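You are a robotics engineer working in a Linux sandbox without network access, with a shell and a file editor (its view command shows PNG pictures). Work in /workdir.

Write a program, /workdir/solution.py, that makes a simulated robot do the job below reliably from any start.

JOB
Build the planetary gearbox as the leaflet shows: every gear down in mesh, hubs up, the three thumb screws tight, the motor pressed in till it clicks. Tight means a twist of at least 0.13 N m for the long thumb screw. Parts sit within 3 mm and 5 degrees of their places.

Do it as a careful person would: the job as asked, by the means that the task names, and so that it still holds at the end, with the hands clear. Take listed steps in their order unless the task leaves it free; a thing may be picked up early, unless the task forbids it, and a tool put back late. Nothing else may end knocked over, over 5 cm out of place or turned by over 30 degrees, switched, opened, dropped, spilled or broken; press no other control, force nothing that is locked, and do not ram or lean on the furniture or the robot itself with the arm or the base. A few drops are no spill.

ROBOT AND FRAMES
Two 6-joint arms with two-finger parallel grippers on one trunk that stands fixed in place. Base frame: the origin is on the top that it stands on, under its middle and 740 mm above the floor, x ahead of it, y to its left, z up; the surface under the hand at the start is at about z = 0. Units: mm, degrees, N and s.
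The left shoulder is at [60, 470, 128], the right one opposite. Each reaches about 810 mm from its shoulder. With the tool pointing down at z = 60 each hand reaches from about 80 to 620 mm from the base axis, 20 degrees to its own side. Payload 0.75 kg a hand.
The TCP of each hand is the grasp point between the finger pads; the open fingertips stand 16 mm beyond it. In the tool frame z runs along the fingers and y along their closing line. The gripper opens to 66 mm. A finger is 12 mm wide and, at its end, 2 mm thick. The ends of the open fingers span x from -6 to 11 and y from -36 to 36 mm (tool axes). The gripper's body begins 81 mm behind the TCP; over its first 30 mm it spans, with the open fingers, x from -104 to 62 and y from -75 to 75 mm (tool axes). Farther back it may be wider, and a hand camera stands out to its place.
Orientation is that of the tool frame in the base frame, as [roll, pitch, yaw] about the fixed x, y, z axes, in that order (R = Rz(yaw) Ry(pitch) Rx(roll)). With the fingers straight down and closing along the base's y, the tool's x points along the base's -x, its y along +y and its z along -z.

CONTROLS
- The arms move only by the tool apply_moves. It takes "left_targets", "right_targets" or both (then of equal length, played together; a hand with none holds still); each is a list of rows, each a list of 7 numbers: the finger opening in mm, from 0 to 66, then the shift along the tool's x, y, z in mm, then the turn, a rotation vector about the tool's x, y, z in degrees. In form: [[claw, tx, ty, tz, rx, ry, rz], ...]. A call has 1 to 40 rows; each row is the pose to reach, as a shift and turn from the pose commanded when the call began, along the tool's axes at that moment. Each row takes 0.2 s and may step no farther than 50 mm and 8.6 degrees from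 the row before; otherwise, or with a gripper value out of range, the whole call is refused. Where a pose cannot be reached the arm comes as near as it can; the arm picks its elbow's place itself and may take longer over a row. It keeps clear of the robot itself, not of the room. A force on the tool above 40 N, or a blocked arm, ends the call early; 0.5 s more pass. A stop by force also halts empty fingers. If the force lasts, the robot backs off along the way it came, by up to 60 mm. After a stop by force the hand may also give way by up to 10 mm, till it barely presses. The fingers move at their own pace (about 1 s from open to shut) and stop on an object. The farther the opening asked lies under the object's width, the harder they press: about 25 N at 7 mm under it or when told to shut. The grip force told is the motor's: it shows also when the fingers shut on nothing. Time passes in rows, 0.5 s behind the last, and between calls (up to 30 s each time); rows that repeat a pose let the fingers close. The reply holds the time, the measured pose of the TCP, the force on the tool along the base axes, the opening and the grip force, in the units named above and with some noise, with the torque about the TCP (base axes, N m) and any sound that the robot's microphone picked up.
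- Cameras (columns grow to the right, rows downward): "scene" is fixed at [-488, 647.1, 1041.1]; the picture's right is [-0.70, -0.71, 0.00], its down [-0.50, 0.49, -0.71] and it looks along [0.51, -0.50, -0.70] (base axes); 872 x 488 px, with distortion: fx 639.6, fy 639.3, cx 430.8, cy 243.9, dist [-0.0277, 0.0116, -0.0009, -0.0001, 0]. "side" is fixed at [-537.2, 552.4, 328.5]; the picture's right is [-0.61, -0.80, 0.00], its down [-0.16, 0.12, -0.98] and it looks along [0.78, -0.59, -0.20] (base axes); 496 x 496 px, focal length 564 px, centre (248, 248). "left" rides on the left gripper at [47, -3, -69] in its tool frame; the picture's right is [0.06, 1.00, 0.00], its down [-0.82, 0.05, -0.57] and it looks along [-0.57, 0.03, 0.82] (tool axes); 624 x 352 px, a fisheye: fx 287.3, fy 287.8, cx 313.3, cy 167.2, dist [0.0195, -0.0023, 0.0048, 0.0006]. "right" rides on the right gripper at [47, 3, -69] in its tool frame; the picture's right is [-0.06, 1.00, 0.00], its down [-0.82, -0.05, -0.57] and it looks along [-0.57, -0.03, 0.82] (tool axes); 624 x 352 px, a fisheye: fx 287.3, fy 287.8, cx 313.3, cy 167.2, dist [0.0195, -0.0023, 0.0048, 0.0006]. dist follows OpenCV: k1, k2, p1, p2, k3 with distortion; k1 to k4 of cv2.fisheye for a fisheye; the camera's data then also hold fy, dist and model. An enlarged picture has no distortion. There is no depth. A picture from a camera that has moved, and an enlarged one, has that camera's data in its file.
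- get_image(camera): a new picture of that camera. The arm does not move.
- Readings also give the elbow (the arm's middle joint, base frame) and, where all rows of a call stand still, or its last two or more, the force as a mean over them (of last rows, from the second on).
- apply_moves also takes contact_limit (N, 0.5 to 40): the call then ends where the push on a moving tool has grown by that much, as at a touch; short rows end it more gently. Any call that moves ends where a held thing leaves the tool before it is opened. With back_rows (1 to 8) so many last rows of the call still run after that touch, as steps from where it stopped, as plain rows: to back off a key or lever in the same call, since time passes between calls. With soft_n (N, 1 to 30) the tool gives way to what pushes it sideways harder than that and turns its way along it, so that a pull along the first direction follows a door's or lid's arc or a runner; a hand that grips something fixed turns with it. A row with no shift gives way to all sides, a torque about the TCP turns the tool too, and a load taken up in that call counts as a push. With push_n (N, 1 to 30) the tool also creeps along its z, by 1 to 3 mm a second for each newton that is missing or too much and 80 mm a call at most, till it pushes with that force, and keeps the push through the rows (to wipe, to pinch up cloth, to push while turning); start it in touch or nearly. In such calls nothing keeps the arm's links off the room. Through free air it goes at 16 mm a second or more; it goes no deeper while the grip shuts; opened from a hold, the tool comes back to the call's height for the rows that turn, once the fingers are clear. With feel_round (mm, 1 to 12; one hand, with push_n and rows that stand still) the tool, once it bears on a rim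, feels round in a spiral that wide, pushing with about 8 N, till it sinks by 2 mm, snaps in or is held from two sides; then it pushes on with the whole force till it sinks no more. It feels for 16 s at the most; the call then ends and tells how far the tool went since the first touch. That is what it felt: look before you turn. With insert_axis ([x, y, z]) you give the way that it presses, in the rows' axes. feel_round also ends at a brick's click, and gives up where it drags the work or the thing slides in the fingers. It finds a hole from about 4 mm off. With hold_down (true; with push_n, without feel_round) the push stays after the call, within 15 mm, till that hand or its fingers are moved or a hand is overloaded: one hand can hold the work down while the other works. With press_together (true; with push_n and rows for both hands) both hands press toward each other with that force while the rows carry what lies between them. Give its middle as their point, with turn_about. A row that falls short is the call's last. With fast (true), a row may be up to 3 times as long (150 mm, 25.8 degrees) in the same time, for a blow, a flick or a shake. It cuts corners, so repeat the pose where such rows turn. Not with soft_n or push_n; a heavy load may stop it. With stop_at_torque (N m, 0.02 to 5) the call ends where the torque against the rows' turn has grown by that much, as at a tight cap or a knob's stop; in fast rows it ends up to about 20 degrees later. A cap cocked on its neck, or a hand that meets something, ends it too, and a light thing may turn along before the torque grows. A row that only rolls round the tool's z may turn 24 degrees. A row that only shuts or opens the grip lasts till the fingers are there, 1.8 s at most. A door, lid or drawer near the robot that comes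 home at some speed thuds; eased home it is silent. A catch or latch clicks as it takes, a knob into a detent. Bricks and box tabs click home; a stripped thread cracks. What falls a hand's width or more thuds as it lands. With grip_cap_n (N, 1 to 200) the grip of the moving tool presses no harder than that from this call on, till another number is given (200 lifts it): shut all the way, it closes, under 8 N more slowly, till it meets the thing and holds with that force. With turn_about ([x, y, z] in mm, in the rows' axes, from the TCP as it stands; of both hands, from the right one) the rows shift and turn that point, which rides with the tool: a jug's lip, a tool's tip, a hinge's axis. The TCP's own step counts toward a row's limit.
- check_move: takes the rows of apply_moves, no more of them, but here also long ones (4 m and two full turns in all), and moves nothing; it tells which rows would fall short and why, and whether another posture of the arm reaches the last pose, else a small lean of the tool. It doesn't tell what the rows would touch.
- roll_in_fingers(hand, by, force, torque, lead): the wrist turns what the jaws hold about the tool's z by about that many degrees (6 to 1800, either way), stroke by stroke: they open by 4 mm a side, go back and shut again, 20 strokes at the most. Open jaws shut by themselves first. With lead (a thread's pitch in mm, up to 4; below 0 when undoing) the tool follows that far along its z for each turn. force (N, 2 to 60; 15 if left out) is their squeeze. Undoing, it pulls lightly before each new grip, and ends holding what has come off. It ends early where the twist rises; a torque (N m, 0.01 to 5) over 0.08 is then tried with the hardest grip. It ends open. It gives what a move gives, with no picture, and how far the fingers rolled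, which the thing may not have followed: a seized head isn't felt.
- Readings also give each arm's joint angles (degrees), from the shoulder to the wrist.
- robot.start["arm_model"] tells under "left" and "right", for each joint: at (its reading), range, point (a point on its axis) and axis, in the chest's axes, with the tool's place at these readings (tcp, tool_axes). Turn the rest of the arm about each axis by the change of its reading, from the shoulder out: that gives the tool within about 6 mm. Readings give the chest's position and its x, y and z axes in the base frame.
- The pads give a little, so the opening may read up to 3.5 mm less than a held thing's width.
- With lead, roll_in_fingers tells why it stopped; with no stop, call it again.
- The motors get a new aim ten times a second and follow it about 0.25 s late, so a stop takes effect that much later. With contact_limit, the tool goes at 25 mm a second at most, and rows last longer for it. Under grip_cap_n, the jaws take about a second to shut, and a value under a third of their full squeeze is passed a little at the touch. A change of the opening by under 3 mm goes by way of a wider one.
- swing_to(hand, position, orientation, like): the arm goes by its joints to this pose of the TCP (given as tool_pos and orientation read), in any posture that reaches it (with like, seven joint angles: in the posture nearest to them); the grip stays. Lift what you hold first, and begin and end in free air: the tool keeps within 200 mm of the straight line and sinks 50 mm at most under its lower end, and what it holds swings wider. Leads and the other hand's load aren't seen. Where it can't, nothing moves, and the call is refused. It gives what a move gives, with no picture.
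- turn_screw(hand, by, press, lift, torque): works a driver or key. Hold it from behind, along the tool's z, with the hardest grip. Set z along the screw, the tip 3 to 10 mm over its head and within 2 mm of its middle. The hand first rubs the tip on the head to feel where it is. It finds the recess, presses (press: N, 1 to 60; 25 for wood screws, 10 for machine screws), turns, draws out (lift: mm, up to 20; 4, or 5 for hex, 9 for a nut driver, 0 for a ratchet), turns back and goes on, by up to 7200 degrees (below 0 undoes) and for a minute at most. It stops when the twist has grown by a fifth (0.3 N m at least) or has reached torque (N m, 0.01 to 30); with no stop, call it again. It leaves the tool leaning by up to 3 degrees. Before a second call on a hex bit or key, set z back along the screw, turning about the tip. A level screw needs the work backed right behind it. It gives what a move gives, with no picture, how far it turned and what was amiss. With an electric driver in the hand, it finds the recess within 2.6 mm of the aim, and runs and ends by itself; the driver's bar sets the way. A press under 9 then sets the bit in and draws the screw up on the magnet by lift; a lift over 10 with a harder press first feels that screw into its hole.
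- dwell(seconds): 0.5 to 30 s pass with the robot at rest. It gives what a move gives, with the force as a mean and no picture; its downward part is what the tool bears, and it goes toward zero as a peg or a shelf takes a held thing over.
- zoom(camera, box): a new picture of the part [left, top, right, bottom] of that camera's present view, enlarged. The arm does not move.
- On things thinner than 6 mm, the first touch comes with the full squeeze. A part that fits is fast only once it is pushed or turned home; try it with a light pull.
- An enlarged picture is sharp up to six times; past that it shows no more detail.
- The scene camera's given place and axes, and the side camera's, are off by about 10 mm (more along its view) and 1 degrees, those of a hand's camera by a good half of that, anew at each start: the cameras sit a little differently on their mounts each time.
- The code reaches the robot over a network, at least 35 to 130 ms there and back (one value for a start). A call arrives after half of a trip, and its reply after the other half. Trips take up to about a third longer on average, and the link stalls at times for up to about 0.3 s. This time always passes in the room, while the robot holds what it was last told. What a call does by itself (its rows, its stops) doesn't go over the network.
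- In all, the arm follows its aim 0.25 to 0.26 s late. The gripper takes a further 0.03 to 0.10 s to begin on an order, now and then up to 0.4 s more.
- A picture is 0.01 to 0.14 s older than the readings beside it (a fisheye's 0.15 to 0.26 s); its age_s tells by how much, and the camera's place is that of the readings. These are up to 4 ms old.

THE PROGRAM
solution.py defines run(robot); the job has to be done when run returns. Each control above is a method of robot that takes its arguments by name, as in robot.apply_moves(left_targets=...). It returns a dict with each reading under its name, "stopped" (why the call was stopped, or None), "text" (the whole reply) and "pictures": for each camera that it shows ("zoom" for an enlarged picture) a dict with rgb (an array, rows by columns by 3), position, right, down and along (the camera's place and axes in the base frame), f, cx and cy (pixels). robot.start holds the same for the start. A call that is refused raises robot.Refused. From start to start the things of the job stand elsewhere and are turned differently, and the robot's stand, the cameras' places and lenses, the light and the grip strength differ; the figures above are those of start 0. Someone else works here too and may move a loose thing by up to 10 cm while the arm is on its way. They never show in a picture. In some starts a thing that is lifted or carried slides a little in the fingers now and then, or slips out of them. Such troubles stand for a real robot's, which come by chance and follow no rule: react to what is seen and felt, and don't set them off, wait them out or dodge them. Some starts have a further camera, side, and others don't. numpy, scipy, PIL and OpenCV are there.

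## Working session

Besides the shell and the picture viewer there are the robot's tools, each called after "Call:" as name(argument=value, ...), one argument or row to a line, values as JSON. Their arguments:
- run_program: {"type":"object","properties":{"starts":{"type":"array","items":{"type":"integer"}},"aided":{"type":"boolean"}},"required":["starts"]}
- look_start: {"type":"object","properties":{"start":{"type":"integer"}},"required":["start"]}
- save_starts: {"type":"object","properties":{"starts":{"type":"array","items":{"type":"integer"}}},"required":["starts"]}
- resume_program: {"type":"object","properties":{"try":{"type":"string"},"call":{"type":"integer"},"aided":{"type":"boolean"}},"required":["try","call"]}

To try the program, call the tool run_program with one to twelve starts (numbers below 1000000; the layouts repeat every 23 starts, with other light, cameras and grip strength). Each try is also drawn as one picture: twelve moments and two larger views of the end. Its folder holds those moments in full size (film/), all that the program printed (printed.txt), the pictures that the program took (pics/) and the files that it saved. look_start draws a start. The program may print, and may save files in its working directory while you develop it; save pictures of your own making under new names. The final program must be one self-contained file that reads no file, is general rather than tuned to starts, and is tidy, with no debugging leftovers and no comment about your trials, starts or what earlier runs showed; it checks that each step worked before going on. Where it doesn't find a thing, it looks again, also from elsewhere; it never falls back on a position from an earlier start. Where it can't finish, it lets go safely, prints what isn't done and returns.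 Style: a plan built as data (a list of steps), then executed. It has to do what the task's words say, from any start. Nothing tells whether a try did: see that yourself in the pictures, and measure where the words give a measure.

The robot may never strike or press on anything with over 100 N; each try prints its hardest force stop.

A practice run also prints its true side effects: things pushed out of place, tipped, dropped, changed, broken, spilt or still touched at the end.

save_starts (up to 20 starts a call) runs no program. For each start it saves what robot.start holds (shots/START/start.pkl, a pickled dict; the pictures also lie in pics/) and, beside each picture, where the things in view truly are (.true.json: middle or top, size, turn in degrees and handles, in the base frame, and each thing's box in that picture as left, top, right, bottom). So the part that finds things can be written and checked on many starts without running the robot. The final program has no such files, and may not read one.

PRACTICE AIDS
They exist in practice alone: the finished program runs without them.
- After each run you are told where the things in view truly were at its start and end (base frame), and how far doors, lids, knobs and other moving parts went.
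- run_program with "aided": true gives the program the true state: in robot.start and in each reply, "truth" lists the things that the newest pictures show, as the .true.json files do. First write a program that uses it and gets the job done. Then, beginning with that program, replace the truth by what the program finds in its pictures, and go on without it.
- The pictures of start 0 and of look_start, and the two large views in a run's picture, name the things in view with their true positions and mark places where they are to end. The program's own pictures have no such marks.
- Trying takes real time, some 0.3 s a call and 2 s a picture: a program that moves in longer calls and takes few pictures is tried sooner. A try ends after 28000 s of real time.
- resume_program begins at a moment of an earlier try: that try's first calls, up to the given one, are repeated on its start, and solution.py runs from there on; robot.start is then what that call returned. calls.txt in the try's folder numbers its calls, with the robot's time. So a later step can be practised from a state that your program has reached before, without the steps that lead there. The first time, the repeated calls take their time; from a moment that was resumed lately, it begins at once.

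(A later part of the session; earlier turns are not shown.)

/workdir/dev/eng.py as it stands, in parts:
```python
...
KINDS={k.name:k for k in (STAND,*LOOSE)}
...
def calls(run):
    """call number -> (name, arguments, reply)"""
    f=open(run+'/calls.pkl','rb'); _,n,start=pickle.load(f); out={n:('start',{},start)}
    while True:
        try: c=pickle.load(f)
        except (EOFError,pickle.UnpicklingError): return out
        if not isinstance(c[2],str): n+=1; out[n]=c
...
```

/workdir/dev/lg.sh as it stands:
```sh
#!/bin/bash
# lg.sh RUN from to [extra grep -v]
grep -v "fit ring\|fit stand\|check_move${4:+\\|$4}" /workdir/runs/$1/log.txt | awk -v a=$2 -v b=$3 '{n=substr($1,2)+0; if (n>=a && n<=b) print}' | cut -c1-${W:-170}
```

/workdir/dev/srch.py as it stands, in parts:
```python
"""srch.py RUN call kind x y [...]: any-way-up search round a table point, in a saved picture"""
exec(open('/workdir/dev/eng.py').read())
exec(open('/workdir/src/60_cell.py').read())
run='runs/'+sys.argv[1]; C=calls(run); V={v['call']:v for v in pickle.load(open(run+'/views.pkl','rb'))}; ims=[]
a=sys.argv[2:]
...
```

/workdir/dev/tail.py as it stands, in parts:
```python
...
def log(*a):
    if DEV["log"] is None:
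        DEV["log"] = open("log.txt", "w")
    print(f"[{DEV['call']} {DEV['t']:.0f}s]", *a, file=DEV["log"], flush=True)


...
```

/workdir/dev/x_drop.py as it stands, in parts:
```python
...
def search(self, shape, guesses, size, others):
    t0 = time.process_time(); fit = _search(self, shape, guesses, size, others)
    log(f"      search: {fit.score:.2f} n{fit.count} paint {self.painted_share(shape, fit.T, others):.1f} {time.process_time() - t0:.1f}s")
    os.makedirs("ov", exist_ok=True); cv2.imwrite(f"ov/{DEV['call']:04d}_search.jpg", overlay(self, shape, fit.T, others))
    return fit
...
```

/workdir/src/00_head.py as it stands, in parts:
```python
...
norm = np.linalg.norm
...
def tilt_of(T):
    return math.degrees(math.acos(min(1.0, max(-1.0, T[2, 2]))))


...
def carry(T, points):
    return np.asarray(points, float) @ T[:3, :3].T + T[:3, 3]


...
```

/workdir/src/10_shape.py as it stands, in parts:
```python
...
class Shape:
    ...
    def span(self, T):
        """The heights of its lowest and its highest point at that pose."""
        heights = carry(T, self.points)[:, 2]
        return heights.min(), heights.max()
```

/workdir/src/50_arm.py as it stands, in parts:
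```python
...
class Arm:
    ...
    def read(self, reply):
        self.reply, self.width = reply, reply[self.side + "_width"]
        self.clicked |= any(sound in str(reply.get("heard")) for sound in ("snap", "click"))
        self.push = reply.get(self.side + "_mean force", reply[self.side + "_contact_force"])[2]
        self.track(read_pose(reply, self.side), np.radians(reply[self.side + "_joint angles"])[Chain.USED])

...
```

Call:
run_program(
  starts=[0,1,2,3,4,5,6,7,8,9,10,11],
  aided=true,
)

```text
start 0: the program ran to its end; ended at 1099 s after 437 calls; force stops 0; side effects: none; picture: runs/027_start0/film.png
truly, at the start (base frame, mm): gearbox stand middle [195.0, -3.0, 20.0], turned -95.0 degrees; wide ball bearing middle [75.0, 140.0, 13.0], turned -90.0 degrees; blue planet carrier middle [95.0, 330.0, 33.0], turned -90.0 degrees; green planet carrier middle [95.0, 230.0, 29.0], turned -90.0 degrees; orange ring gear middle [230.0, 308.0, 23.0], turned -90.0 degrees; yellow planet gear middle [123.0, -144.0, 18.0], turned -94.0 degrees; yellow planet gear middle [119.0, -204.0, 18.0], turned -87.0 degrees; yellow planet gear middle [115.0, -264.0, 18.0], turned -80.0 degrees; orange ring gear middle [230.0, 172.0, 23.0], turned -90.0 degrees; yellow planet gear middle [63.0, -140.0, 18.0], turned -94.0 degrees; yellow planet gear middle [59.0, -200.0, 18.0], turned -87.0 degrees; yellow planet gear middle [55.0, -260.0, 18.0], turned -81.0 degrees; red sun gear middle [137.0, 140.0, 24.0], turned -90.0 degrees; grey gearbox lid middle [234.0, -188.0, 32.0], turned -94.0 degrees; long thumb screw middle [180.0, -363.0, 63.0], turned -94.0 degrees; long thumb screw middle [118.0, -359.0, 63.0], turned -94.0 degrees
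truly, at the end (base frame, mm): gearbox stand middle [195.0, -3.0, 20.0], turned -95.0 degrees; wide ball bearing middle [75.0, 142.0, 13.0], turned -90.0 degrees; blue planet carrier middle [146.0, 333.0, 36.0], turned -179.0 degrees; green planet carrier middle [95.0, 231.0, 29.0], turned -32.0 degrees; orange ring gear middle [229.0, 317.0, 23.0], turned -94.0 degrees; yellow planet gear middle [124.0, -94.0, 9.0], turned -142.0 degrees; yellow planet gear middle [51.0, -243.0, 18.0], turned -60.0 degrees; yellow planet gear middle [113.0, -264.0, 18.0], turned -80.0 degrees; orange ring gear middle [223.0, 211.0, 23.0], turned -85.0 degrees; yellow planet gear middle [62.0, -140.0, 18.0], turned -95.0 degrees; yellow planet gear middle [58.0, -200.0, 18.0], turned -88.0 degrees; yellow planet gear middle [47.0, -266.0, 18.0], turned -66.0 degrees; red sun gear middle [137.0, 142.0, 24.0], turned -75.0 degrees; grey gearbox lid middle [235.0, -189.0, 32.0], turned -94.0 degrees; long thumb screw middle [145.0, -268.0, 15.0], turned -132.0 degrees; long thumb screw middle [114.0, -360.0, 63.0], turned -106.0 degrees
The gearbox is built.
cpu 561

start 1: the program ran to its end; ended at 543 s after 288 calls; force stops 2, the hardest at 45 N; side effects: none; picture: runs/027_start1/film.png
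truly, at the start (base frame, mm): gearbox stand middle [164.0, 3.0, 20.0], turned -99.0 degrees; wide ball bearing middle [75.0, 140.0, 13.0], turned -90.0 degrees; blue planet carrier middle [95.0, 330.0, 33.0], turned -90.0 degrees; green planet carrier middle [95.0, 230.0, 29.0], turned -90.0 degrees; orange ring gear middle [230.0, 308.0, 23.0], turned -90.0 degrees; yellow planet gear middle [123.0, -132.0, 18.0], turned -90.0 degrees; yellow planet gear middle [123.0, -192.0, 18.0], turned -83.0 degrees; yellow planet gear middle [123.0, -252.0, 18.0], turned -76.0 degrees; orange ring gear middle [230.0, 172.0, 23.0], turned -90.0 degrees; yellow planet gear middle [63.0, -132.0, 18.0], turned -90.0 degrees; yellow planet gear middle [63.0, -192.0, 18.0], turned -83.0 degrees; yellow planet gear middle [63.0, -252.0, 18.0], turned -76.0 degrees; red sun gear middle [137.0, 140.0, 24.0], turned -90.0 degrees; grey gearbox lid middle [237.0, -168.0, 32.0], turned -90.0 degrees; long thumb screw middle [195.0, -348.0, 63.0], turned -90.0 degrees; long thumb screw middle [133.0, -348.0, 63.0], turned -90.0 degrees
truly, at the end (base frame, mm): gearbox stand middle [164.0, 3.0, 20.0], turned -99.0 degrees; wide ball bearing middle [134.0, 208.0, 13.0], turned -88.0 degrees; blue planet carrier middle [95.0, 330.0, 33.0], turned -90.0 degrees; green planet carrier middle [95.0, 231.0, 29.0], turned -88.0 degrees; orange ring gear middle [230.0, 308.0, 23.0], turned -90.0 degrees; yellow planet gear middle [184.0, -237.0, 18.0], turned -144.0 degrees; yellow planet gear middle [124.0, -192.0, 18.0], turned -83.0 degrees; yellow planet gear middle [123.0, -252.0, 18.0], turned -76.0 degrees; orange ring gear middle [156.0, 138.0, 21.0], turned -71.0 degrees; yellow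 planet gear middle [63.0, -132.0, 18.0], turned -90.0 degrees; yellow planet gear middle [63.0, -192.0, 18.0], turned -83.0 degrees; yellow planet gear middle [63.0, -252.0, 18.0], turned -76.0 degrees; red sun gear middle [137.0, 259.0, 24.0], turned -90.0 degrees; grey gearbox lid middle [280.0, -159.0, 28.0], turned -85.0 degrees; long thumb screw middle [195.0, -348.0, 63.0], turned -90.0 degrees; long thumb screw middle [158.0, -229.0, 15.0], turned 31.0 degrees
The gearbox is built.
cpu 134

start 2: the program ran to its end; ended at 768 s after 347 calls; force stops 1, the hardest at 40 N; side effects: none; picture: runs/027_start2/film.png
truly, at the start (base frame, mm): gearbox stand middle [227.0, -7.0, 20.0], turned -95.0 degrees; wide ball bearing middle [75.0, 140.0, 13.0], turned -90.0 degrees; blue planet carrier middle [95.0, 330.0, 33.0], turned -90.0 degrees; green planet carrier middle [95.0, 230.0, 29.0], turned -90.0 degrees; orange ring gear middle [230.0, 308.0, 23.0], turned -90.0 degrees; yellow planet gear middle [132.0, -152.0, 18.0], turned -89.0 degrees; yellow planet gear middle [133.0, -211.0, 18.0], turned -83.0 degrees; yellow planet gear middle [134.0, -271.0, 18.0], turned -75.0 degrees; orange ring gear middle [230.0, 172.0, 23.0], turned -90.0 degrees; yellow planet gear middle [71.0, -154.0, 18.0], turned -89.0 degrees; yellow planet gear middle [74.0, -211.0, 18.0], turned -82.0 degrees; yellow planet gear middle [75.0, -271.0, 18.0], turned -76.0 degrees; red sun gear middle [137.0, 140.0, 24.0], turned -90.0 degrees; grey gearbox lid middle [249.0, -184.0, 32.0], turned -90.0 degrees; long thumb screw middle [209.0, -362.0, 63.0], turned -91.0 degrees; long thumb screw middle [147.0, -361.0, 63.0], turned -93.0 degrees
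truly, at the end (base frame, mm): gearbox stand middle [227.0, -7.0, 20.0], turned -95.0 degrees; wide ball bearing middle [75.0, 141.0, 13.0], turned -90.0 degrees; blue planet carrier middle [95.0, 331.0, 33.0], turned -90.0 degrees; green planet carrier middle [96.0, 232.0, 29.0], turned -150.0 degrees; orange ring gear middle [228.0, 312.0, 23.0], turned -92.0 degrees; yellow planet gear middle [239.0, -270.0, 54.0], turned -52.0 degrees; yellow planet gear middle [72.0, -178.0, 18.0], turned -47.0 degrees; yellow planet gear middle [134.0, -272.0, 18.0], turned -75.0 degrees; orange ring gear middle [229.0, 170.0, 23.0], turned -90.0 degrees; yellow planet gear middle [69.0, -153.0, 18.0], turned -98.0 degrees; yellow planet gear middle [69.0, -211.0, 18.0], turned -59.0 degrees; yellow planet gear middle [74.0, -271.0, 18.0], turned -76.0 degrees; red sun gear middle [137.0, 141.0, 24.0], turned -90.0 degrees; grey gearbox lid middle [203.0, -273.0, 32.0], turned -88.0 degrees; long thumb screw middle [208.0, -363.0, 63.0], turned -91.0 degrees; long thumb screw middle [146.0, -363.0, 63.0], turned -93.0 degrees
The gearbox is built.
cpu 281

start 3: the program ran to its end; ended at 772 s after 407 calls; force stops 1, the hardest at 41 N; side effects: none; picture: runs/027_start3/film.png
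truly, at the start (base frame, mm): gearbox stand middle [145.0, 4.0, 20.0], turned -89.0 degrees; wide ball bearing middle [25.0, 140.0, 13.0], turned -90.0 degrees; blue planet carrier middle [45.0, 330.0, 33.0], turned -90.0 degrees; green planet carrier middle [45.0, 230.0, 29.0], turned -90.0 degrees; orange ring gear middle [180.0, 308.0, 23.0], turned -90.0 degrees; yellow planet gear middle [67.0, -140.0, 18.0], turned -87.0 degrees; yellow planet gear middle [70.0, -199.0, 18.0], turned -81.0 degrees; yellow planet gear middle [72.0, -259.0, 18.0], turned -74.0 degrees; orange ring gear middle [180.0, 172.0, 23.0], turned -90.0 degrees; yellow planet gear middle [7.0, -143.0, 18.0], turned -88.0 degrees; yellow planet gear middle [10.0, -202.0, 18.0], turned -80.0 degrees; yellow planet gear middle [12.0, -262.0, 18.0], turned -74.0 degrees; red sun gear middle [87.0, 140.0, 24.0], turned -90.0 degrees; grey gearbox lid middle [182.0, -170.0, 32.0], turned -88.0 degrees; long thumb screw middle [148.0, -351.0, 63.0], turned -87.0 degrees; long thumb screw middle [86.0, -354.0, 63.0], turned -88.0 degrees
truly, at the end (base frame, mm): gearbox stand middle [145.0, 4.0, 20.0], turned -89.0 degrees; wide ball bearing middle [24.0, 135.0, 13.0], turned -29.0 degrees; blue planet carrier middle [111.0, 282.0, 29.0], turned -5.0 degrees; green planet carrier middle [45.0, 229.0, 29.0], turned -60.0 degrees; orange ring gear middle [184.0, 311.0, 23.0], turned -89.0 degrees; yellow planet gear middle [67.0, -141.0, 18.0], turned -88.0 degrees; yellow planet gear middle [48.0, -197.0, 18.0], turned -68.0 degrees; yellow planet gear middle [72.0, -260.0, 18.0], turned -74.0 degrees; orange ring gear middle [197.0, 120.0, 21.0], turned -105.0 degrees; yellow planet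 gear middle [7.0, -143.0, 18.0], turned -88.0 degrees; yellow planet gear middle [9.0, -202.0, 18.0], turned -81.0 degrees; yellow planet gear middle [12.0, -263.0, 18.0], turned -74.0 degrees; red sun gear middle [38.0, 176.0, 20.0], turned -23.0 degrees; grey gearbox lid middle [192.0, -169.0, 32.0], turned -86.0 degrees; long thumb screw middle [148.0, -352.0, 63.0], turned -87.0 degrees; long thumb screw middle [85.0, -354.0, 63.0], turned -89.0 degrees
The gearbox is built.
cpu 149

start 4: the program ran to its end; ended at 619 s after 328 calls; force stops 0; side effects: none; picture: runs/027_start4/film.png
truly, at the start (base frame, mm): gearbox stand middle [160.0, 0.0, 20.0], turned -92.0 degrees; wide ball bearing middle [75.0, 140.0, 13.0], turned -90.0 degrees; blue planet carrier middle [95.0, 330.0, 33.0], turned -90.0 degrees; green planet carrier middle [95.0, 230.0, 29.0], turned -90.0 degrees; orange ring gear middle [230.0, 308.0, 23.0], turned -90.0 degrees; yellow planet gear middle [128.0, -151.0, 18.0], turned -89.0 degrees; yellow planet gear middle [129.0, -211.0, 18.0], turned -82.0 degrees; yellow planet gear middle [132.0, -269.0, 18.0], turned -75.0 degrees; orange ring gear middle [230.0, 172.0, 23.0], turned -90.0 degrees; yellow planet gear middle [67.0, -153.0, 18.0], turned -88.0 degrees; yellow planet gear middle [69.0, -213.0, 18.0], turned -81.0 degrees; yellow planet gear middle [71.0, -271.0, 18.0], turned -75.0 degrees; red sun gear middle [137.0, 140.0, 24.0], turned -90.0 degrees; grey gearbox lid middle [244.0, -183.0, 32.0], turned -89.0 degrees; long thumb screw middle [207.0, -363.0, 63.0], turned -89.0 degrees; long thumb screw middle [145.0, -362.0, 63.0], turned -91.0 degrees
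truly, at the end (base frame, mm): gearbox stand middle [160.0, 0.0, 20.0], turned -92.0 degrees; wide ball bearing middle [172.0, 280.0, 13.0], turned -89.0 degrees; blue planet carrier middle [95.0, 330.0, 33.0], turned -90.0 degrees; green planet carrier middle [96.0, 231.0, 29.0], turned -90.0 degrees; orange ring gear middle [230.0, 308.0, 23.0], turned -90.0 degrees; yellow planet gear middle [127.0, -151.0, 18.0], turned -105.0 degrees; yellow planet gear middle [122.0, -201.0, 18.0], turned -83.0 degrees; yellow planet gear middle [131.0, -269.0, 18.0], turned -75.0 degrees; orange ring gear middle [230.0, 172.0, 23.0], turned -90.0 degrees; yellow planet gear middle [67.0, -153.0, 18.0], turned -88.0 degrees; yellow planet gear middle [68.0, -213.0, 18.0], turned -81.0 degrees; yellow planet gear middle [70.0, -271.0, 18.0], turned -75.0 degrees; red sun gear middle [77.0, 141.0, 24.0], turned -75.0 degrees; grey gearbox lid middle [241.0, -188.0, 32.0], turned -90.0 degrees; long thumb screw middle [205.0, -363.0, 63.0], turned -90.0 degrees; long thumb screw middle [139.0, -237.0, 25.0], turned -132.0 degrees
The gearbox is built.
cpu 176

start 5: the program ran to its end; ended at 617 s after 254 calls; force stops 0; side effects: none; picture: runs/027_start5/film.png
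truly, at the start (base frame, mm): gearbox stand middle [145.0, 3.0, 20.0], turned -81.0 degrees; wide ball bearing middle [25.0, 140.0, 13.0], turned -90.0 degrees; blue planet carrier middle [45.0, 330.0, 33.0], turned -90.0 degrees; green planet carrier middle [45.0, 230.0, 29.0], turned -90.0 degrees; orange ring gear middle [180.0, 308.0, 23.0], turned -90.0 degrees; yellow planet gear middle [73.0, -132.0, 18.0], turned -90.0 degrees; yellow planet gear middle [73.0, -192.0, 18.0], turned -83.0 degrees; yellow planet gear middle [73.0, -252.0, 18.0], turned -76.0 degrees; orange ring gear middle [180.0, 172.0, 23.0], turned -90.0 degrees; yellow planet gear middle [13.0, -132.0, 18.0], turned -90.0 degrees; yellow planet gear middle [13.0, -192.0, 18.0], turned -83.0 degrees; yellow planet gear middle [13.0, -252.0, 18.0], turned -76.0 degrees; red sun gear middle [87.0, 140.0, 24.0], turned -90.0 degrees; grey gearbox lid middle [187.0, -168.0, 32.0], turned -90.0 degrees; long thumb screw middle [145.0, -348.0, 63.0], turned -90.0 degrees; long thumb screw middle [83.0, -348.0, 63.0], turned -90.0 degrees
truly, at the end (base frame, mm): gearbox stand middle [145.0, 3.0, 20.0], turned -81.0 degrees; wide ball bearing middle [130.0, 236.0, 13.0], turned -146.0 degrees; blue planet carrier middle [26.0, 141.0, 28.0], turned -80.0 degrees; green planet carrier middle [45.0, 231.0, 29.0], turned -90.0 degrees; orange ring gear middle [180.0, 309.0, 23.0], turned -91.0 degrees; yellow planet gear middle [73.0, -133.0, 18.0], turned -91.0 degrees; yellow planet gear middle [73.0, -192.0, 18.0], turned -83.0 degrees; yellow planet gear middle [73.0, -252.0, 18.0], turned -76.0 degrees; orange ring gear middle [180.0, 173.0, 23.0], turned -90.0 degrees; yellow planet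 gear middle [13.0, -132.0, 18.0], turned -90.0 degrees; yellow planet gear middle [13.0, -192.0, 18.0], turned -83.0 degrees; yellow planet gear middle [13.0, -252.0, 18.0], turned -76.0 degrees; red sun gear middle [138.0, 256.0, 20.0], turned -115.0 degrees; grey gearbox lid middle [189.0, -167.0, 32.0], turned -89.0 degrees; long thumb screw middle [106.0, -157.0, 15.0], turned -154.0 degrees; long thumb screw middle [83.0, -348.0, 63.0], turned -90.0 degrees
The gearbox is built.
cpu 266

start 6: the program ran to its end; ended at 603 s after 316 calls; force stops 0; side effects: none; picture: runs/027_start6/film.png
truly, at the start (base frame, mm): gearbox stand middle [174.0, -2.0, 20.0], turned -80.0 degrees; wide ball bearing middle [75.0, 140.0, 13.0], turned -90.0 degrees; blue planet carrier middle [95.0, 330.0, 33.0], turned -90.0 degrees; green planet carrier middle [95.0, 230.0, 29.0], turned -90.0 degrees; orange ring gear middle [230.0, 308.0, 23.0], turned -90.0 degrees; yellow planet gear middle [128.0, -134.0, 18.0], turned -92.0 degrees; yellow planet gear middle [126.0, -194.0, 18.0], turned -85.0 degrees; yellow planet gear middle [124.0, -254.0, 18.0], turned -78.0 degrees; orange ring gear middle [230.0, 172.0, 23.0], turned -90.0 degrees; yellow planet gear middle [68.0, -132.0, 18.0], turned -92.0 degrees; yellow planet gear middle [66.0, -192.0, 18.0], turned -85.0 degrees; yellow planet gear middle [64.0, -252.0, 18.0], turned -78.0 degrees; red sun gear middle [137.0, 140.0, 24.0], turned -90.0 degrees; grey gearbox lid middle [240.0, -174.0, 32.0], turned -92.0 degrees; long thumb screw middle [192.0, -353.0, 63.0], turned -92.0 degrees; long thumb screw middle [130.0, -351.0, 63.0], turned -92.0 degrees
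truly, at the end (base frame, mm): gearbox stand middle [174.0, -2.0, 20.0], turned -80.0 degrees; wide ball bearing middle [75.0, 141.0, 13.0], turned -90.0 degrees; blue planet carrier middle [95.0, 331.0, 33.0], turned -90.0 degrees; green planet carrier middle [94.0, 231.0, 29.0], turned -91.0 degrees; orange ring gear middle [229.0, 308.0, 23.0], turned -90.0 degrees; yellow planet gear middle [128.0, -169.0, 18.0], turned -51.0 degrees; yellow planet gear middle [120.0, -202.0, 18.0], turned -87.0 degrees; yellow planet gear middle [123.0, -255.0, 18.0], turned -78.0 degrees; orange ring gear middle [226.0, 174.0, 23.0], turned -91.0 degrees; yellow planet gear middle [68.0, -132.0, 18.0], turned -92.0 degrees; yellow planet gear middle [65.0, -192.0, 18.0], turned -85.0 degrees; yellow planet gear middle [63.0, -252.0, 18.0], turned -78.0 degrees; red sun gear middle [136.0, 139.0, 24.0], turned -90.0 degrees; grey gearbox lid middle [200.0, -216.0, 32.0], turned -89.0 degrees; long thumb screw middle [191.0, -353.0, 63.0], turned -92.0 degrees; long thumb screw middle [55.0, -45.0, 6.0], turned 0.0 degrees
The gearbox is built.
cpu 298

start 7: the program ran to its end; ended at 762 s after 412 calls; force stops 0; side effects: none; picture: runs/027_start7/film.png
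truly, at the start (base frame, mm): gearbox stand middle [133.0, -7.0, 20.0], turned -88.0 degrees; wide ball bearing middle [25.0, 140.0, 13.0], turned -90.0 degrees; blue planet carrier middle [45.0, 330.0, 33.0], turned -90.0 degrees; green planet carrier middle [45.0, 230.0, 29.0], turned -90.0 degrees; orange ring gear middle [180.0, 308.0, 23.0], turned -90.0 degrees; yellow planet gear middle [75.0, -129.0, 18.0], turned -91.0 degrees; yellow planet gear middle [74.0, -189.0, 18.0], turned -84.0 degrees; yellow planet gear middle [73.0, -249.0, 18.0], turned -77.0 degrees; orange ring gear middle [180.0, 172.0, 23.0], turned -90.0 degrees; yellow planet gear middle [15.0, -127.0, 18.0], turned -91.0 degrees; yellow planet gear middle [14.0, -187.0, 18.0], turned -84.0 degrees; yellow planet gear middle [13.0, -247.0, 18.0], turned -77.0 degrees; red sun gear middle [87.0, 140.0, 24.0], turned -90.0 degrees; grey gearbox lid middle [188.0, -167.0, 32.0], turned -91.0 degrees; long thumb screw middle [142.0, -346.0, 63.0], turned -91.0 degrees; long thumb screw middle [80.0, -345.0, 63.0], turned -91.0 degrees
truly, at the end (base frame, mm): gearbox stand middle [133.0, -7.0, 20.0], turned -88.0 degrees; wide ball bearing middle [25.0, 142.0, 13.0], turned -90.0 degrees; blue planet carrier middle [46.0, 332.0, 33.0], turned 120.0 degrees; green planet carrier middle [45.0, 232.0, 29.0], turned -37.0 degrees; orange ring gear middle [180.0, 309.0, 23.0], turned -90.0 degrees; yellow planet gear middle [136.0, -263.0, 18.0], turned -149.0 degrees; yellow planet gear middle [67.0, -195.0, 18.0], turned -81.0 degrees; yellow planet gear middle [73.0, -249.0, 18.0], turned -77.0 degrees; orange ring gear middle [183.0, 172.0, 23.0], turned -57.0 degrees; yellow planet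 gear middle [16.0, -127.0, 18.0], turned -91.0 degrees; yellow planet gear middle [14.0, -187.0, 18.0], turned -84.0 degrees; yellow planet gear middle [13.0, -247.0, 18.0], turned -77.0 degrees; red sun gear middle [87.0, 140.0, 24.0], turned -75.0 degrees; grey gearbox lid middle [146.0, -238.0, 32.0], turned -90.0 degrees; long thumb screw middle [91.0, -191.0, 15.0], turned 34.0 degrees; long thumb screw middle [80.0, -345.0, 63.0], turned -91.0 degrees
The gearbox is built.
cpu 209

start 8: the program ran to its end; ended at 705 s after 365 calls; force stops 0; side effects: none; picture: runs/027_start8/film.png
truly, at the start (base frame, mm): gearbox stand middle [170.0, -5.0, 20.0], turned -95.0 degrees; wide ball bearing middle [75.0, 140.0, 13.0], turned -90.0 degrees; blue planet carrier middle [95.0, 330.0, 33.0], turned -90.0 degrees; green planet carrier middle [95.0, 230.0, 29.0], turned -90.0 degrees; orange ring gear middle [230.0, 308.0, 23.0], turned -90.0 degrees; yellow planet gear middle [123.0, -132.0, 18.0], turned -90.0 degrees; yellow planet gear middle [123.0, -192.0, 18.0], turned -83.0 degrees; yellow planet gear middle [123.0, -252.0, 18.0], turned -76.0 degrees; orange ring gear middle [230.0, 172.0, 23.0], turned -90.0 degrees; yellow planet gear middle [63.0, -132.0, 18.0], turned -90.0 degrees; yellow planet gear middle [63.0, -192.0, 18.0], turned -83.0 degrees; yellow planet gear middle [63.0, -252.0, 18.0], turned -76.0 degrees; red sun gear middle [137.0, 140.0, 24.0], turned -90.0 degrees; grey gearbox lid middle [237.0, -168.0, 32.0], turned -90.0 degrees; long thumb screw middle [195.0, -348.0, 63.0], turned -90.0 degrees; long thumb screw middle [133.0, -348.0, 63.0], turned -90.0 degrees
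truly, at the end (base frame, mm): gearbox stand middle [170.0, -5.0, 20.0], turned -95.0 degrees; wide ball bearing middle [74.0, 142.0, 13.0], turned -90.0 degrees; blue planet carrier middle [150.0, 214.0, 28.0], turned -66.0 degrees; green planet carrier middle [94.0, 279.0, 32.0], turned 68.0 degrees; orange ring gear middle [230.0, 309.0, 23.0], turned -90.0 degrees; yellow planet gear middle [121.0, -132.0, 18.0], turned -105.0 degrees; yellow planet gear middle [122.0, -192.0, 18.0], turned -83.0 degrees; yellow planet gear middle [121.0, -251.0, 18.0], turned -75.0 degrees; orange ring gear middle [144.0, 142.0, 21.0], turned -63.0 degrees; yellow planet gear middle [63.0, -132.0, 18.0], turned -90.0 degrees; yellow planet gear middle [63.0, -192.0, 18.0], turned -83.0 degrees; yellow planet gear middle [22.0, -214.0, 14.0], turned -95.0 degrees; red sun gear middle [137.0, 141.0, 24.0], turned -106.0 degrees; grey gearbox lid middle [234.0, -168.0, 32.0], turned -90.0 degrees; long thumb screw middle [54.0, -219.0, 12.0], turned 115.0 degrees; long thumb screw middle [133.0, -348.0, 63.0], turned -90.0 degrees
The gearbox is built.
cpu 171

start 9: the program ran to its end; ended at 759 s after 372 calls; force stops 0; side effects: none; picture: runs/027_start9/film.png
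truly, at the start (base frame, mm): gearbox stand middle [136.0, -4.0, 20.0], turned -83.0 degrees; wide ball bearing middle [25.0, 140.0, 13.0], turned -90.0 degrees; blue planet carrier middle [45.0, 330.0, 33.0], turned -90.0 degrees; green planet carrier middle [45.0, 230.0, 29.0], turned -90.0 degrees; orange ring gear middle [180.0, 308.0, 23.0], turned -90.0 degrees; yellow planet gear middle [73.0, -132.0, 18.0], turned -90.0 degrees; yellow planet gear middle [73.0, -192.0, 18.0], turned -83.0 degrees; yellow planet gear middle [73.0, -252.0, 18.0], turned -76.0 degrees; orange ring gear middle [180.0, 172.0, 23.0], turned -90.0 degrees; yellow planet gear middle [13.0, -132.0, 18.0], turned -90.0 degrees; yellow planet gear middle [13.0, -192.0, 18.0], turned -83.0 degrees; yellow planet gear middle [13.0, -252.0, 18.0], turned -76.0 degrees; red sun gear middle [87.0, 140.0, 24.0], turned -90.0 degrees; grey gearbox lid middle [187.0, -168.0, 32.0], turned -90.0 degrees; long thumb screw middle [145.0, -348.0, 63.0], turned -90.0 degrees; long thumb screw middle [83.0, -348.0, 63.0], turned -90.0 degrees
truly, at the end (base frame, mm): gearbox stand middle [136.0, -4.0, 20.0], turned -83.0 degrees; wide ball bearing middle [25.0, 141.0, 13.0], turned -90.0 degrees; blue planet carrier middle [45.0, 331.0, 33.0], turned -60.0 degrees; green planet carrier middle [46.0, 231.0, 29.0], turned -150.0 degrees; orange ring gear middle [180.0, 309.0, 23.0], turned -90.0 degrees; yellow planet gear middle [53.0, -122.0, 18.0], turned -51.0 degrees; yellow planet gear middle [73.0, -192.0, 18.0], turned -83.0 degrees; yellow planet gear middle [73.0, -252.0, 18.0], turned -76.0 degrees; orange ring gear middle [181.0, 174.0, 23.0], turned -62.0 degrees; yellow planet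 gear middle [13.0, -132.0, 18.0], turned -90.0 degrees; yellow planet gear middle [13.0, -192.0, 18.0], turned -83.0 degrees; yellow planet gear middle [13.0, -252.0, 18.0], turned -76.0 degrees; red sun gear middle [78.0, 82.0, 15.0], turned -66.0 degrees; grey gearbox lid middle [193.0, -138.0, 29.0], turned -114.0 degrees; long thumb screw middle [83.0, -102.0, 12.0], turned 51.0 degrees; long thumb screw middle [82.0, -348.0, 63.0], turned -90.0 degrees
The gearbox is built.
cpu 218

start 10: the program ran to its end; ended at 731 s after 371 calls; force stops 5, the hardest at 54 N; side effects: none; picture: runs/027_start10/film.png
truly, at the start (base frame, mm): gearbox stand middle [181.0, 2.0, 20.0], turned -83.0 degrees; wide ball bearing middle [25.0, 140.0, 13.0], turned -90.0 degrees; blue planet carrier middle [45.0, 330.0, 33.0], turned -90.0 degrees; green planet carrier middle [45.0, 230.0, 29.0], turned -90.0 degrees; orange ring gear middle [180.0, 308.0, 23.0], turned -90.0 degrees; yellow planet gear middle [73.0, -132.0, 18.0], turned -90.0 degrees; yellow planet gear middle [73.0, -192.0, 18.0], turned -83.0 degrees; yellow planet gear middle [73.0, -252.0, 18.0], turned -76.0 degrees; orange ring gear middle [180.0, 172.0, 23.0], turned -90.0 degrees; yellow planet gear middle [13.0, -132.0, 18.0], turned -90.0 degrees; yellow planet gear middle [13.0, -192.0, 18.0], turned -83.0 degrees; yellow planet gear middle [13.0, -252.0, 18.0], turned -76.0 degrees; red sun gear middle [87.0, 140.0, 24.0], turned -90.0 degrees; grey gearbox lid middle [187.0, -168.0, 32.0], turned -90.0 degrees; long thumb screw middle [145.0, -348.0, 63.0], turned -90.0 degrees; long thumb screw middle [83.0, -348.0, 63.0], turned -90.0 degrees
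truly, at the end (base frame, mm): gearbox stand middle [181.0, 2.0, 20.0], turned -83.0 degrees; wide ball bearing middle [25.0, 141.0, 13.0], turned -90.0 degrees; blue planet carrier middle [45.0, 331.0, 33.0], turned -90.0 degrees; green planet carrier middle [153.0, 206.0, 31.0], turned -101.0 degrees; orange ring gear middle [180.0, 309.0, 23.0], turned -91.0 degrees; yellow planet gear middle [73.0, -132.0, 18.0], turned 135.0 degrees; yellow planet gear middle [73.0, -191.0, 18.0], turned -83.0 degrees; yellow planet gear middle [70.0, -259.0, 18.0], turned -105.0 degrees; orange ring gear middle [103.0, 225.0, 23.0], turned -64.0 degrees; yellow planet gear middle [13.0, -131.0, 18.0], turned -90.0 degrees; yellow planet gear middle [13.0, -191.0, 18.0], turned -83.0 degrees; yellow planet gear middle [13.0, -251.0, 18.0], turned -76.0 degrees; red sun gear middle [87.0, 141.0, 24.0], turned -90.0 degrees; grey gearbox lid middle [196.0, -187.0, 32.0], turned -89.0 degrees; long thumb screw middle [145.0, -347.0, 63.0], turned -90.0 degrees; long thumb screw middle [83.0, -347.0, 63.0], turned -90.0 degrees
The gearbox is built.
cpu 192

start 11: the program ran to its end; ended at 590 s after 301 calls; force stops 0; side effects: none; picture: runs/027_start11/film.png
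truly, at the start (base frame, mm): gearbox stand middle [157.0, 2.0, 20.0], turned -97.0 degrees; wide ball bearing middle [25.0, 140.0, 13.0], turned -90.0 degrees; blue planet carrier middle [45.0, 330.0, 33.0], turned -90.0 degrees; green planet carrier middle [45.0, 230.0, 29.0], turned -90.0 degrees; orange ring gear middle [180.0, 308.0, 23.0], turned -90.0 degrees; yellow planet gear middle [73.0, -132.0, 18.0], turned -90.0 degrees; yellow planet gear middle [73.0, -192.0, 18.0], turned -83.0 degrees; yellow planet gear middle [73.0, -252.0, 18.0], turned -76.0 degrees; orange ring gear middle [180.0, 172.0, 23.0], turned -90.0 degrees; yellow planet gear middle [13.0, -132.0, 18.0], turned -90.0 degrees; yellow planet gear middle [13.0, -192.0, 18.0], turned -83.0 degrees; yellow planet gear middle [13.0, -252.0, 18.0], turned -76.0 degrees; red sun gear middle [87.0, 140.0, 24.0], turned -90.0 degrees; grey gearbox lid middle [187.0, -168.0, 32.0], turned -90.0 degrees; long thumb screw middle [145.0, -348.0, 63.0], turned -90.0 degrees; long thumb screw middle [83.0, -348.0, 63.0], turned -90.0 degrees
truly, at the end (base frame, mm): gearbox stand middle [157.0, 2.0, 20.0], turned -97.0 degrees; wide ball bearing middle [102.0, 196.0, 13.0], turned -91.0 degrees; blue planet carrier middle [46.0, 332.0, 33.0], turned -79.0 degrees; green planet carrier middle [45.0, 231.0, 29.0], turned 180.0 degrees; orange ring gear middle [180.0, 309.0, 23.0], turned -90.0 degrees; yellow planet gear middle [72.0, -133.0, 18.0], turned 136.0 degrees; yellow planet gear middle [73.0, -192.0, 18.0], turned -83.0 degrees; yellow planet gear middle [71.0, -252.0, 18.0], turned -76.0 degrees; orange ring gear middle [182.0, 175.0, 23.0], turned -90.0 degrees; yellow planet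 gear middle [13.0, -132.0, 18.0], turned -90.0 degrees; yellow planet gear middle [13.0, -192.0, 18.0], turned -83.0 degrees; yellow planet gear middle [13.0, -252.0, 18.0], turned -76.0 degrees; red sun gear middle [81.0, 135.0, 24.0], turned -85.0 degrees; grey gearbox lid middle [176.0, -181.0, 32.0], turned -180.0 degrees; long thumb screw middle [91.0, -231.0, 15.0], turned -7.0 degrees; long thumb screw middle [83.0, -348.0, 63.0], turned -90.0 degrees
The gearbox is built.
cpu 206
```

```bash
cd /workdir; cat > dev/tsum.py <<'E'
import sys,glob,re
for f in sorted(glob.glob(f'/workdir/runs/{sys.argv[1]}_start*/log.txt'),key=lambda f:int(f.split('start')[1].split('/')[0])):
    out=None
    for l in list(open(f))+['===== END']:
        n=l.split()[0][1:] if l.strip() else ''
        if '===== ' in l:
            if out: print(out)
            out=f"s{f.split('start')[1].split('/')[0]} [{n}] {l.split('TUMBLE')[1].split()[0]}:" if 'TUMBLE' in l else None
        elif out:
            if 'DROP' in l: out+=f' DROP@{n}'
            elif 'admit' in l and 'DROP' in out: m=re.search(r'admit (\w+).*missing (\d).*tilt (\d+) span',l); out+=f' +{m[1][:3]}{m[3]}' if m and m[2]=='0' else ' (no)'
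            elif 'set down at' in l and 'RESULT' not in out and 'GOOD' not in out: m=re.search(r'tilt (\d+) lean (\d+)',l); out+=f' down{m[1]}/{m[2]}'
            elif 'TROUBLE' in l:
                t=' !'+l.split('TROUBLE in')[1].split()[0]+('-force' if 'force' in l else '')
                if not out.endswith(t): out+=t
            elif 'RESULT' in l: out+=' => '+('GOOD '+l.split()[-1] if 'good' in l else 'BAD '+l.strip()[-22:])
E
python3 dev/tsum.py 027 | sed 's/ (no)\( (no)\)*/ (no)/g' | sort -k3,3 -s | cut -c1-200
```

```text
s1 [265] bearing: DROP@276 +rin7 +bea178 !choose_grip => BAD earing is out of reach
s3 [183] bearing: DROP@195 +bea1 down0/20 +bea97 !resight (no) +bea63 !resight +bea77 !resight +bea78 !resight +bea78 !resight => BAD no longer where it was
s4 [69] bearing: DROP@80 +bea178 !choose_grip => BAD earing is out of reach
s5 [65] bearing: DROP@79 +bea177 !choose_grip => BAD earing is out of reach
s11 [84] bearing: DROP@99 +blu0 +bea178 !choose_grip => BAD earing is out of reach
s0 [281] blue: DROP@297 (no) +sun2 (no) => BAD  carrier is to be seen
s1 [208] blue: !arrive => BAD .0 mm and 1.0 degrees)
s3 [150] blue: DROP@170 +blu49 +gre0 +thu82 !choose_grip => BAD arrier is out of reach
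s4 [126] blue: !arrive => BAD .0 mm and 1.0 degrees)
s5 [127] blue: DROP@148 (no) +blu0 (no) => GOOD 0
s6 [176] blue: DROP@198 +blu48 => GOOD 20
s7 [68] blue: DROP@98 +blu168 down86/52 +blu48 => GOOD 10
s8 [65] blue: DROP@85 +blu48 !choose_grip => BAD arrier is out of reach
s9 [208] blue: DROP@230 +blu48 +mot103 => GOOD 30
s11 [64] blue: !pick => BAD s now the measured one
s0 [64] green: DROP@77 (no) +gre49 => GOOD 20
s1 [88] green: DROP@100 +gre0 => GOOD 0
s2 [277] green: DROP@294 (no) +gre49 => GOOD 17
s3 [105] green: DROP@117 +gre49 +thu110 => GOOD 20
s4 [218] green: DROP@232 +gre0 +sun0 => GOOD 0
s7 [192] green: DROP@203 +gre50 +rin0 => GOOD 20
s8 [94] green: DROP@111 +gre179 down80/60 +gre0 => GOOD 0
s9 [304] green: DROP@315 +gre33 +rin0 !inspect down0/10 +gre50 => GOOD 20
s10 [170] green: DROP@184 +gre50 +lid54 !choose_grip => BAD arrier is out of reach
s11 [151] green: DROP@163 +gre50 => GOOD 20
s1 [149] lid: !resight => BAD no longer where it was
s2 [167] lid: DROP@179 +lid0 +mot64 => GOOD 0 !grip-force +lid0 => GOOD 0
s4 [263] lid: !pick => BAD s now the measured one
s5 [88] lid: DROP@102 +lid0 => GOOD 0
s6 [227] lid: DROP@242 (no) +lid80 !pick !resight +lid4 => GOOD 0
s7 [370] lid: DROP@383 +pla1 +lid20 => GOOD 10
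s8 [321] lid: DROP@332 +pla34 +lid0 => GOOD 0
s10 [128] lid: DROP@141 +pla0 +lid0 => GOOD 0
s11 [192] lid: DROP@204 +pla1 +lid121 !resight +lid0 => GOOD 0
s0 [232] motor: DROP@245 +pla0 +mot84 down54/16 +mot93 !choose_grip => BAD  motor is out of reach
s1 [65] motor: DROP@77 (no) +mot106 !choose_grip => BAD  motor is out of reach
s2 [91] motor: DROP@106 +mot82 down0/41 +mot8 => GOOD 0
s3 [273] motor: DROP@287 +mot88 +bea67 => GOOD 40
s4 [135] motor: !pick => BAD s now the measured one
s6 [64] motor: DROP@77 (no) +mot104 !choose_grip => BAD  motor is out of reach
s7 [264] motor: DROP@275 +mot74 !choose_grip => BAD  motor is out of reach
s9 [132] motor: DROP@143 (no) +mot62 !resight +mot89 !resight (no) +mot90 !resight (no) +mot89 !resight (no) +mot89 !resight (no) +mot89 !resight => BAD no longer where it was
s10 [242] motor: DROP@255 +mot62 !resight (no) +mot92 down54/7 +mot100 => GOOD 50 !sink-force => BAD s now the measured one !sink-force
s0 [154] planet: DROP@165 +pla1 => GOOD 0
s1 [154] planet: !travel => BAD come too near the wall !arrive-force
s2 [242] planet: DROP@253 +lid0 (no) +pla119 !choose_grip => BAD t gear is out of reach
s4 [151] planet: DROP@167 +pla1 +mot0 !inspect down0/0 +pla0 => GOOD 0
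s7 [284] planet: DROP@302 +pla0 => GOOD 0
s8 [277] planet: DROP@289 +pla0 => GOOD 0
s10 [65] planet: DROP@79 +pla120 down53/56 +pla0 => GOOD 0
s11 [110] planet: DROP@124 +pla1 => GOOD 10
s1 [216] ring: DROP@231 +gre0 +rin20 +sun1 +lid48 => GOOD 10
s7 [153] ring: DROP@165 +blu0 +rin14 => GOOD 0
s8 [214] ring: DROP@225 +rin8 => GOOD 1
s9 [264] ring: DROP@276 +blu0 +rin0 => GOOD 0
s10 [195] ring: DROP@208 (no) +rin8 => GOOD 10
s0 [191] sun: DROP@204 +gre0 +sun0 => GOOD 0
s1 [171] sun: DROP@186 !arrive-force => BAD s now the measured one down0/0
s3 [318] sun: DROP@330 +sun0 (no) +mot47 => GOOD 0 !sink-force +sun0 => GOOD 0
s4 [89] sun: DROP@101 +sun0 => GOOD 0
s5 [222] sun: DROP@235 +blu49 (no) +sun103 !choose_grip => BAD n gear is out of reach
s7 [328] sun: DROP@341 +gre0 +sun0 => GOOD 0
s8 [173] sun: DROP@185 +gre49 +sun0 => GOOD 0
s0 [121] thumb: DROP@135 +thu126 !resight +thu76 !choose_grip => BAD  screw is out of reach
s1 [127] thumb: DROP@140 +thu66 !choose_grip => BAD  screw is out of reach
s3 [145] thumb: !resight => BAD no longer where it was
s4 [275] thumb: DROP@289 +pla1 (no) +lid110 +thu84 !resight +thu59 !resight +thu113 !choose_grip => BAD  screw is out of reach
s5 [198] thumb: DROP@211 +lid0 +thu82 !choose_grip => BAD  screw is out of reach
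s6 [88] thumb: DROP@104 (no) +thu57 !resight (no) +thu66 !resight +thu104 !choose_grip => BAD  screw is out of reach
s7 [231] thumb: DROP@243 +thu82 !choose_grip => BAD  screw is out of reach
s8 [252] thumb: DROP@266 (no) +thu90 !choose_grip => BAD  screw is out of reach
s9 [65] thumb: DROP@77 +thu73 !resight +thu82 !pick !resight +thu82 !resight +thu100 !choose_grip => BAD  screw is out of reach
s11 [241] thumb: DROP@253 +lid0 (no) +thu52 !choose_grip => BAD  screw is out of reach
```

```bash
cd /workdir && W=330 dev/lg.sh 027_start4 126 136 "fit \|TRUTH"; echo; W=330 dev/lg.sh 027_start1 208 216 "fit \|TRUTH"; grep -h "check_move" runs/027_start4/log.txt | head -3 | cut -c1-400
```

```text
[126 232s]   set down at [ 73.73 140.53   9.54] yaw 14.8 tilt [-0.14 -0.17] tilt 0 lean 0 cpu 51
[126 232s] ===== TUMBLE blue carrier real 528
[130 232s]   choose_grip w 57.8 lean in part 0 take [ 90.3  330.7   32.92] facing -30 lean 0 put facing -31.78649601727615 cpu 51.0
[131 237s]   travel left to [ 90.3  330.7   77.94] yaw -30 miss [-0.38  0.6  -0.57]
[132 237s]   resight [ 90.52 330.15   7.96] yaw -0.0 tilt [0.02 0.  ]
[133 240s]   arrive   miss [0.29 0.61 0.03] turn [ 0.02 -0.32  0.03] F [-0.17 -1.31  2.08]
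[134 240s]   resight [ 90.42 330.07   7.9 ] yaw -0.0 tilt [ 0.03 -0.01]
[135 242s]    * apply_moves {'left hand out of reach, approached as far as the arm can': "row 5 (row 5: the arm would meet the robot's body; short by 7.0 mm and 1.0 degrees)"}
[135 242s]   TROUBLE in arrive : the left arm did not get through: row 5 (row 5: the arm would meet the robot's body; short by 7.0 mm and 1.0 degrees)
[135 242s] RESULT bad blue carrier the left arm did not get through: row 5 (row 5: the arm would meet the robot's body; short by 7.0 mm and 1.0 degrees)
[135 242s]   recover False
[135 242s] ===== TUMBLE motor real 547

[208 393s]    * apply_moves {'stops so far': '2, the hardest at 45 N'}
[208 393s]   set down at [ 183.01 -234.33    7.83] yaw -75.0 tilt [ 0.16 -0.19] tilt 0 lean 0 cpu 79
[208 393s]   recover False
[208 393s] ===== TUMBLE blue carrier real 809
[213 393s]   choose_grip w 57.8 lean in part 0 take [ 89.37 331.39  34.2 ] facing 15 lean 0 put facing 6.3916356692851215 cpu 78.8
[214 397s]    * apply_moves {'stops so far': '2, the hardest at 45 N'}
[214 397s]   travel left to [ 89.37 331.39  79.25] yaw 15 miss [ 0.71  0.49 -1.7 ]
[215 397s]   resight [ 89.86 331.92   8.74] yaw 0.3 tilt [ 0.04 -0.09]
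[216 399s]    * apply_moves {'left hand out of reach, approached as far as the arm can': "row 3 (row 3: the arm would meet the robot's body; short by 3.0 mm and 1.0 degrees)", 'stops so far': '2, the hardest at 45 N'}
[216 399s]   TROUBLE in arrive : the left arm did not get through: row 3 (row 3: the arm would meet the robot's body; short by 3.0 mm and 1.0 degrees)
[216 399s] RESULT bad blue carrier the left arm did not get through: row 3 (row 3: the arm would meet the robot's body; short by 3.0 mm and 1.0 degrees)
[216 399s]   recover False
[216 399s] ===== TUMBLE ring gear real 819
[127 232s]    * check_move {'left hand would fall short': "row 3 (row 3: the arm would meet the robot's body; short by 4.0 mm and 0.0 degrees; no clear posture reaches the last pose from here; it does with the tool turned by [5.0, 14.0, 0.0] degrees about the base axes)"}
[128 232s]    * check_move {'left hand would fall short': "row 3 (row 3: the arm would meet the robot's body; short by 6.0 mm and 0.0 degrees; no clear posture reaches the last pose from here; it does with the tool turned by [1.0, 15.0, 0.0] degrees about the base axes)"}
```

```bash
cd /workdir && cat > dev/adm.py <<'E'
"""admitted parts against the truth"""
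exec(open('/workdir/dev/eng.py').read())
import re
W={'bearing':'bearing','blue':'blue','green':'green','ring':'ring gear','planet':'planet gear','sun':'sun','lid':'lid','thumb':'screw','motor':'motor'}
rows=[]
for run in sorted(glob.glob(f'runs/{sys.argv[1]}_start*')):
    C=calls(run); V={v['call']:v for v in pickle.load(open(run+'/views.pkl','rb'))}; L=open(run+'/log.txt').read().split('\n'); s=None
    for i,l in enumerate(L):
        if 'search:' in l: s=(i,l)
        if ' admit ' in l and s and i-s[0]<12:
            n=int(l.split()[0][1:]); f=V[n]['fits'][0]; k=KINDS[f['kind']]; T=f['camera']@f['T']; mid=carry(T,k.middle)
            fl=[x for x in L[s[0]:i] if ' fit ' in x][0]; sc=re.search(r': (\d\.\d+) n(\d+)',fl)
            tr=[t for t in C[n][2].get('truth',[]) if W[k.name.split()[0]] in t['name']]
            t=min(tr,key=lambda t:norm(mid-t['centre'])) if tr else None
            rows.append((k.name.split()[0],f"{run[9:]:8s} {n} search {s[1].split()[3]} look {sc[1]} n{sc[2]} {'SEEN' if f['seen'] else 'no  '} tilt {tilt_of(T):.0f} low {k.shape.span(T)[0]:.0f} mid {mid.round()}",
               f"true d {norm(mid-t['centre']):.0f} tilt {t['tilt']}" if t else 'no truth',f['seen'],t and norm(mid-t['centre'])<8 and abs(tilt_of(T)-t['tilt'])<8))
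            s=None
for r in sorted(rows,key=lambda r:(r[0],not r[4])):
    if len(sys.argv)<3 or r[0] in sys.argv[2:]: print(r[0],r[1],r[2],'OK' if r[4] else '')
E
python3 dev/adm.py 027 > /tmp/adm.txt; wc -l /tmp/adm.txt; for k in bearing blue green ring planet sun lid thumb motor; do echo "$k OK-seen: $(grep "^$k" /tmp/adm.txt | grep OK | grep SEEN | awk '{print $7}' | sort | tr '\n' ' ') | OK-refused: $(grep "^$k" /tmp/adm.txt | grep OK | grep -v SEEN | awk '{print $7}' | sort | tr '\n' ' ') | false-seen: $(grep "^$k" /tmp/adm.txt | grep -v OK | grep SEEN | awk '{print $7}' | sort | tr '\n' ' ') | false-refused $(grep "^$k" /tmp/adm.txt | grep -v OK | grep -vc SEEN)"; done
```

```text
183 /tmp/adm.txt
bearing OK-seen: 0.74  | OK-refused:  | false-seen: 0.51 0.52 0.53 0.54 0.54 0.55 0.64 0.72 0.75 0.78  | false-refused 1
blue OK-seen: 0.50 0.50 0.55 0.55 0.56 0.56 0.58 0.64 0.64 0.64 0.78  | OK-refused: 0.43 0.43 0.43 0.43 0.44 0.44 0.44 0.44 0.44 0.44 0.44 0.44 0.44 0.44 0.44 0.45 0.45 0.45 0.45 0.45 0.45 0.46 0.46 0.46  | false-seen:  | false-refused 0
green OK-seen: 0.48 0.51 0.52 0.53 0.54 0.55 0.55 0.56 0.58 0.62 0.62 0.65 0.67 0.74 0.75  | OK-refused: 0.37 0.41 0.44 0.45  | false-seen: 0.54 0.69  | false-refused 0
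ring OK-seen: 0.69 0.72 0.73  | OK-refused:  | false-seen: 0.71 0.72 0.72 0.73 0.74  | false-refused 1
planet OK-seen: 0.41 0.44 0.46 0.52 0.52 0.53 0.54 0.54 0.57 0.58 0.59 0.61 0.61 0.63  | OK-refused:  | false-seen: 0.69  | false-refused 1
sun OK-seen: 0.43 0.50 0.51 0.53 0.55 0.56 0.57 0.60 0.68  | OK-refused: 0.36 0.37  | false-seen: 0.56  | false-refused 0
lid OK-seen:  | OK-refused:  | false-seen: 0.49 0.52 0.54 0.55 0.57 0.57 0.59 0.60 0.62 0.62 0.63 0.63 0.63 0.64 0.65 0.65  | false-refused 6
thumb OK-seen:  | OK-refused:  | false-seen: 0.40 0.40 0.42 0.43 0.45 0.45 0.46 0.47 0.52 0.52 0.54 0.54 0.55 0.62 0.62 0.65 0.67 0.73 0.74  | false-refused 5
motor OK-seen:  | OK-refused:  | false-seen: 0.50 0.50 0.50 0.51 0.51 0.51 0.52 0.54 0.56 0.56 0.59 0.59 0.60 0.61 0.63 0.63 0.65 0.68 0.69 0.71 0.82  | false-refused 11
```

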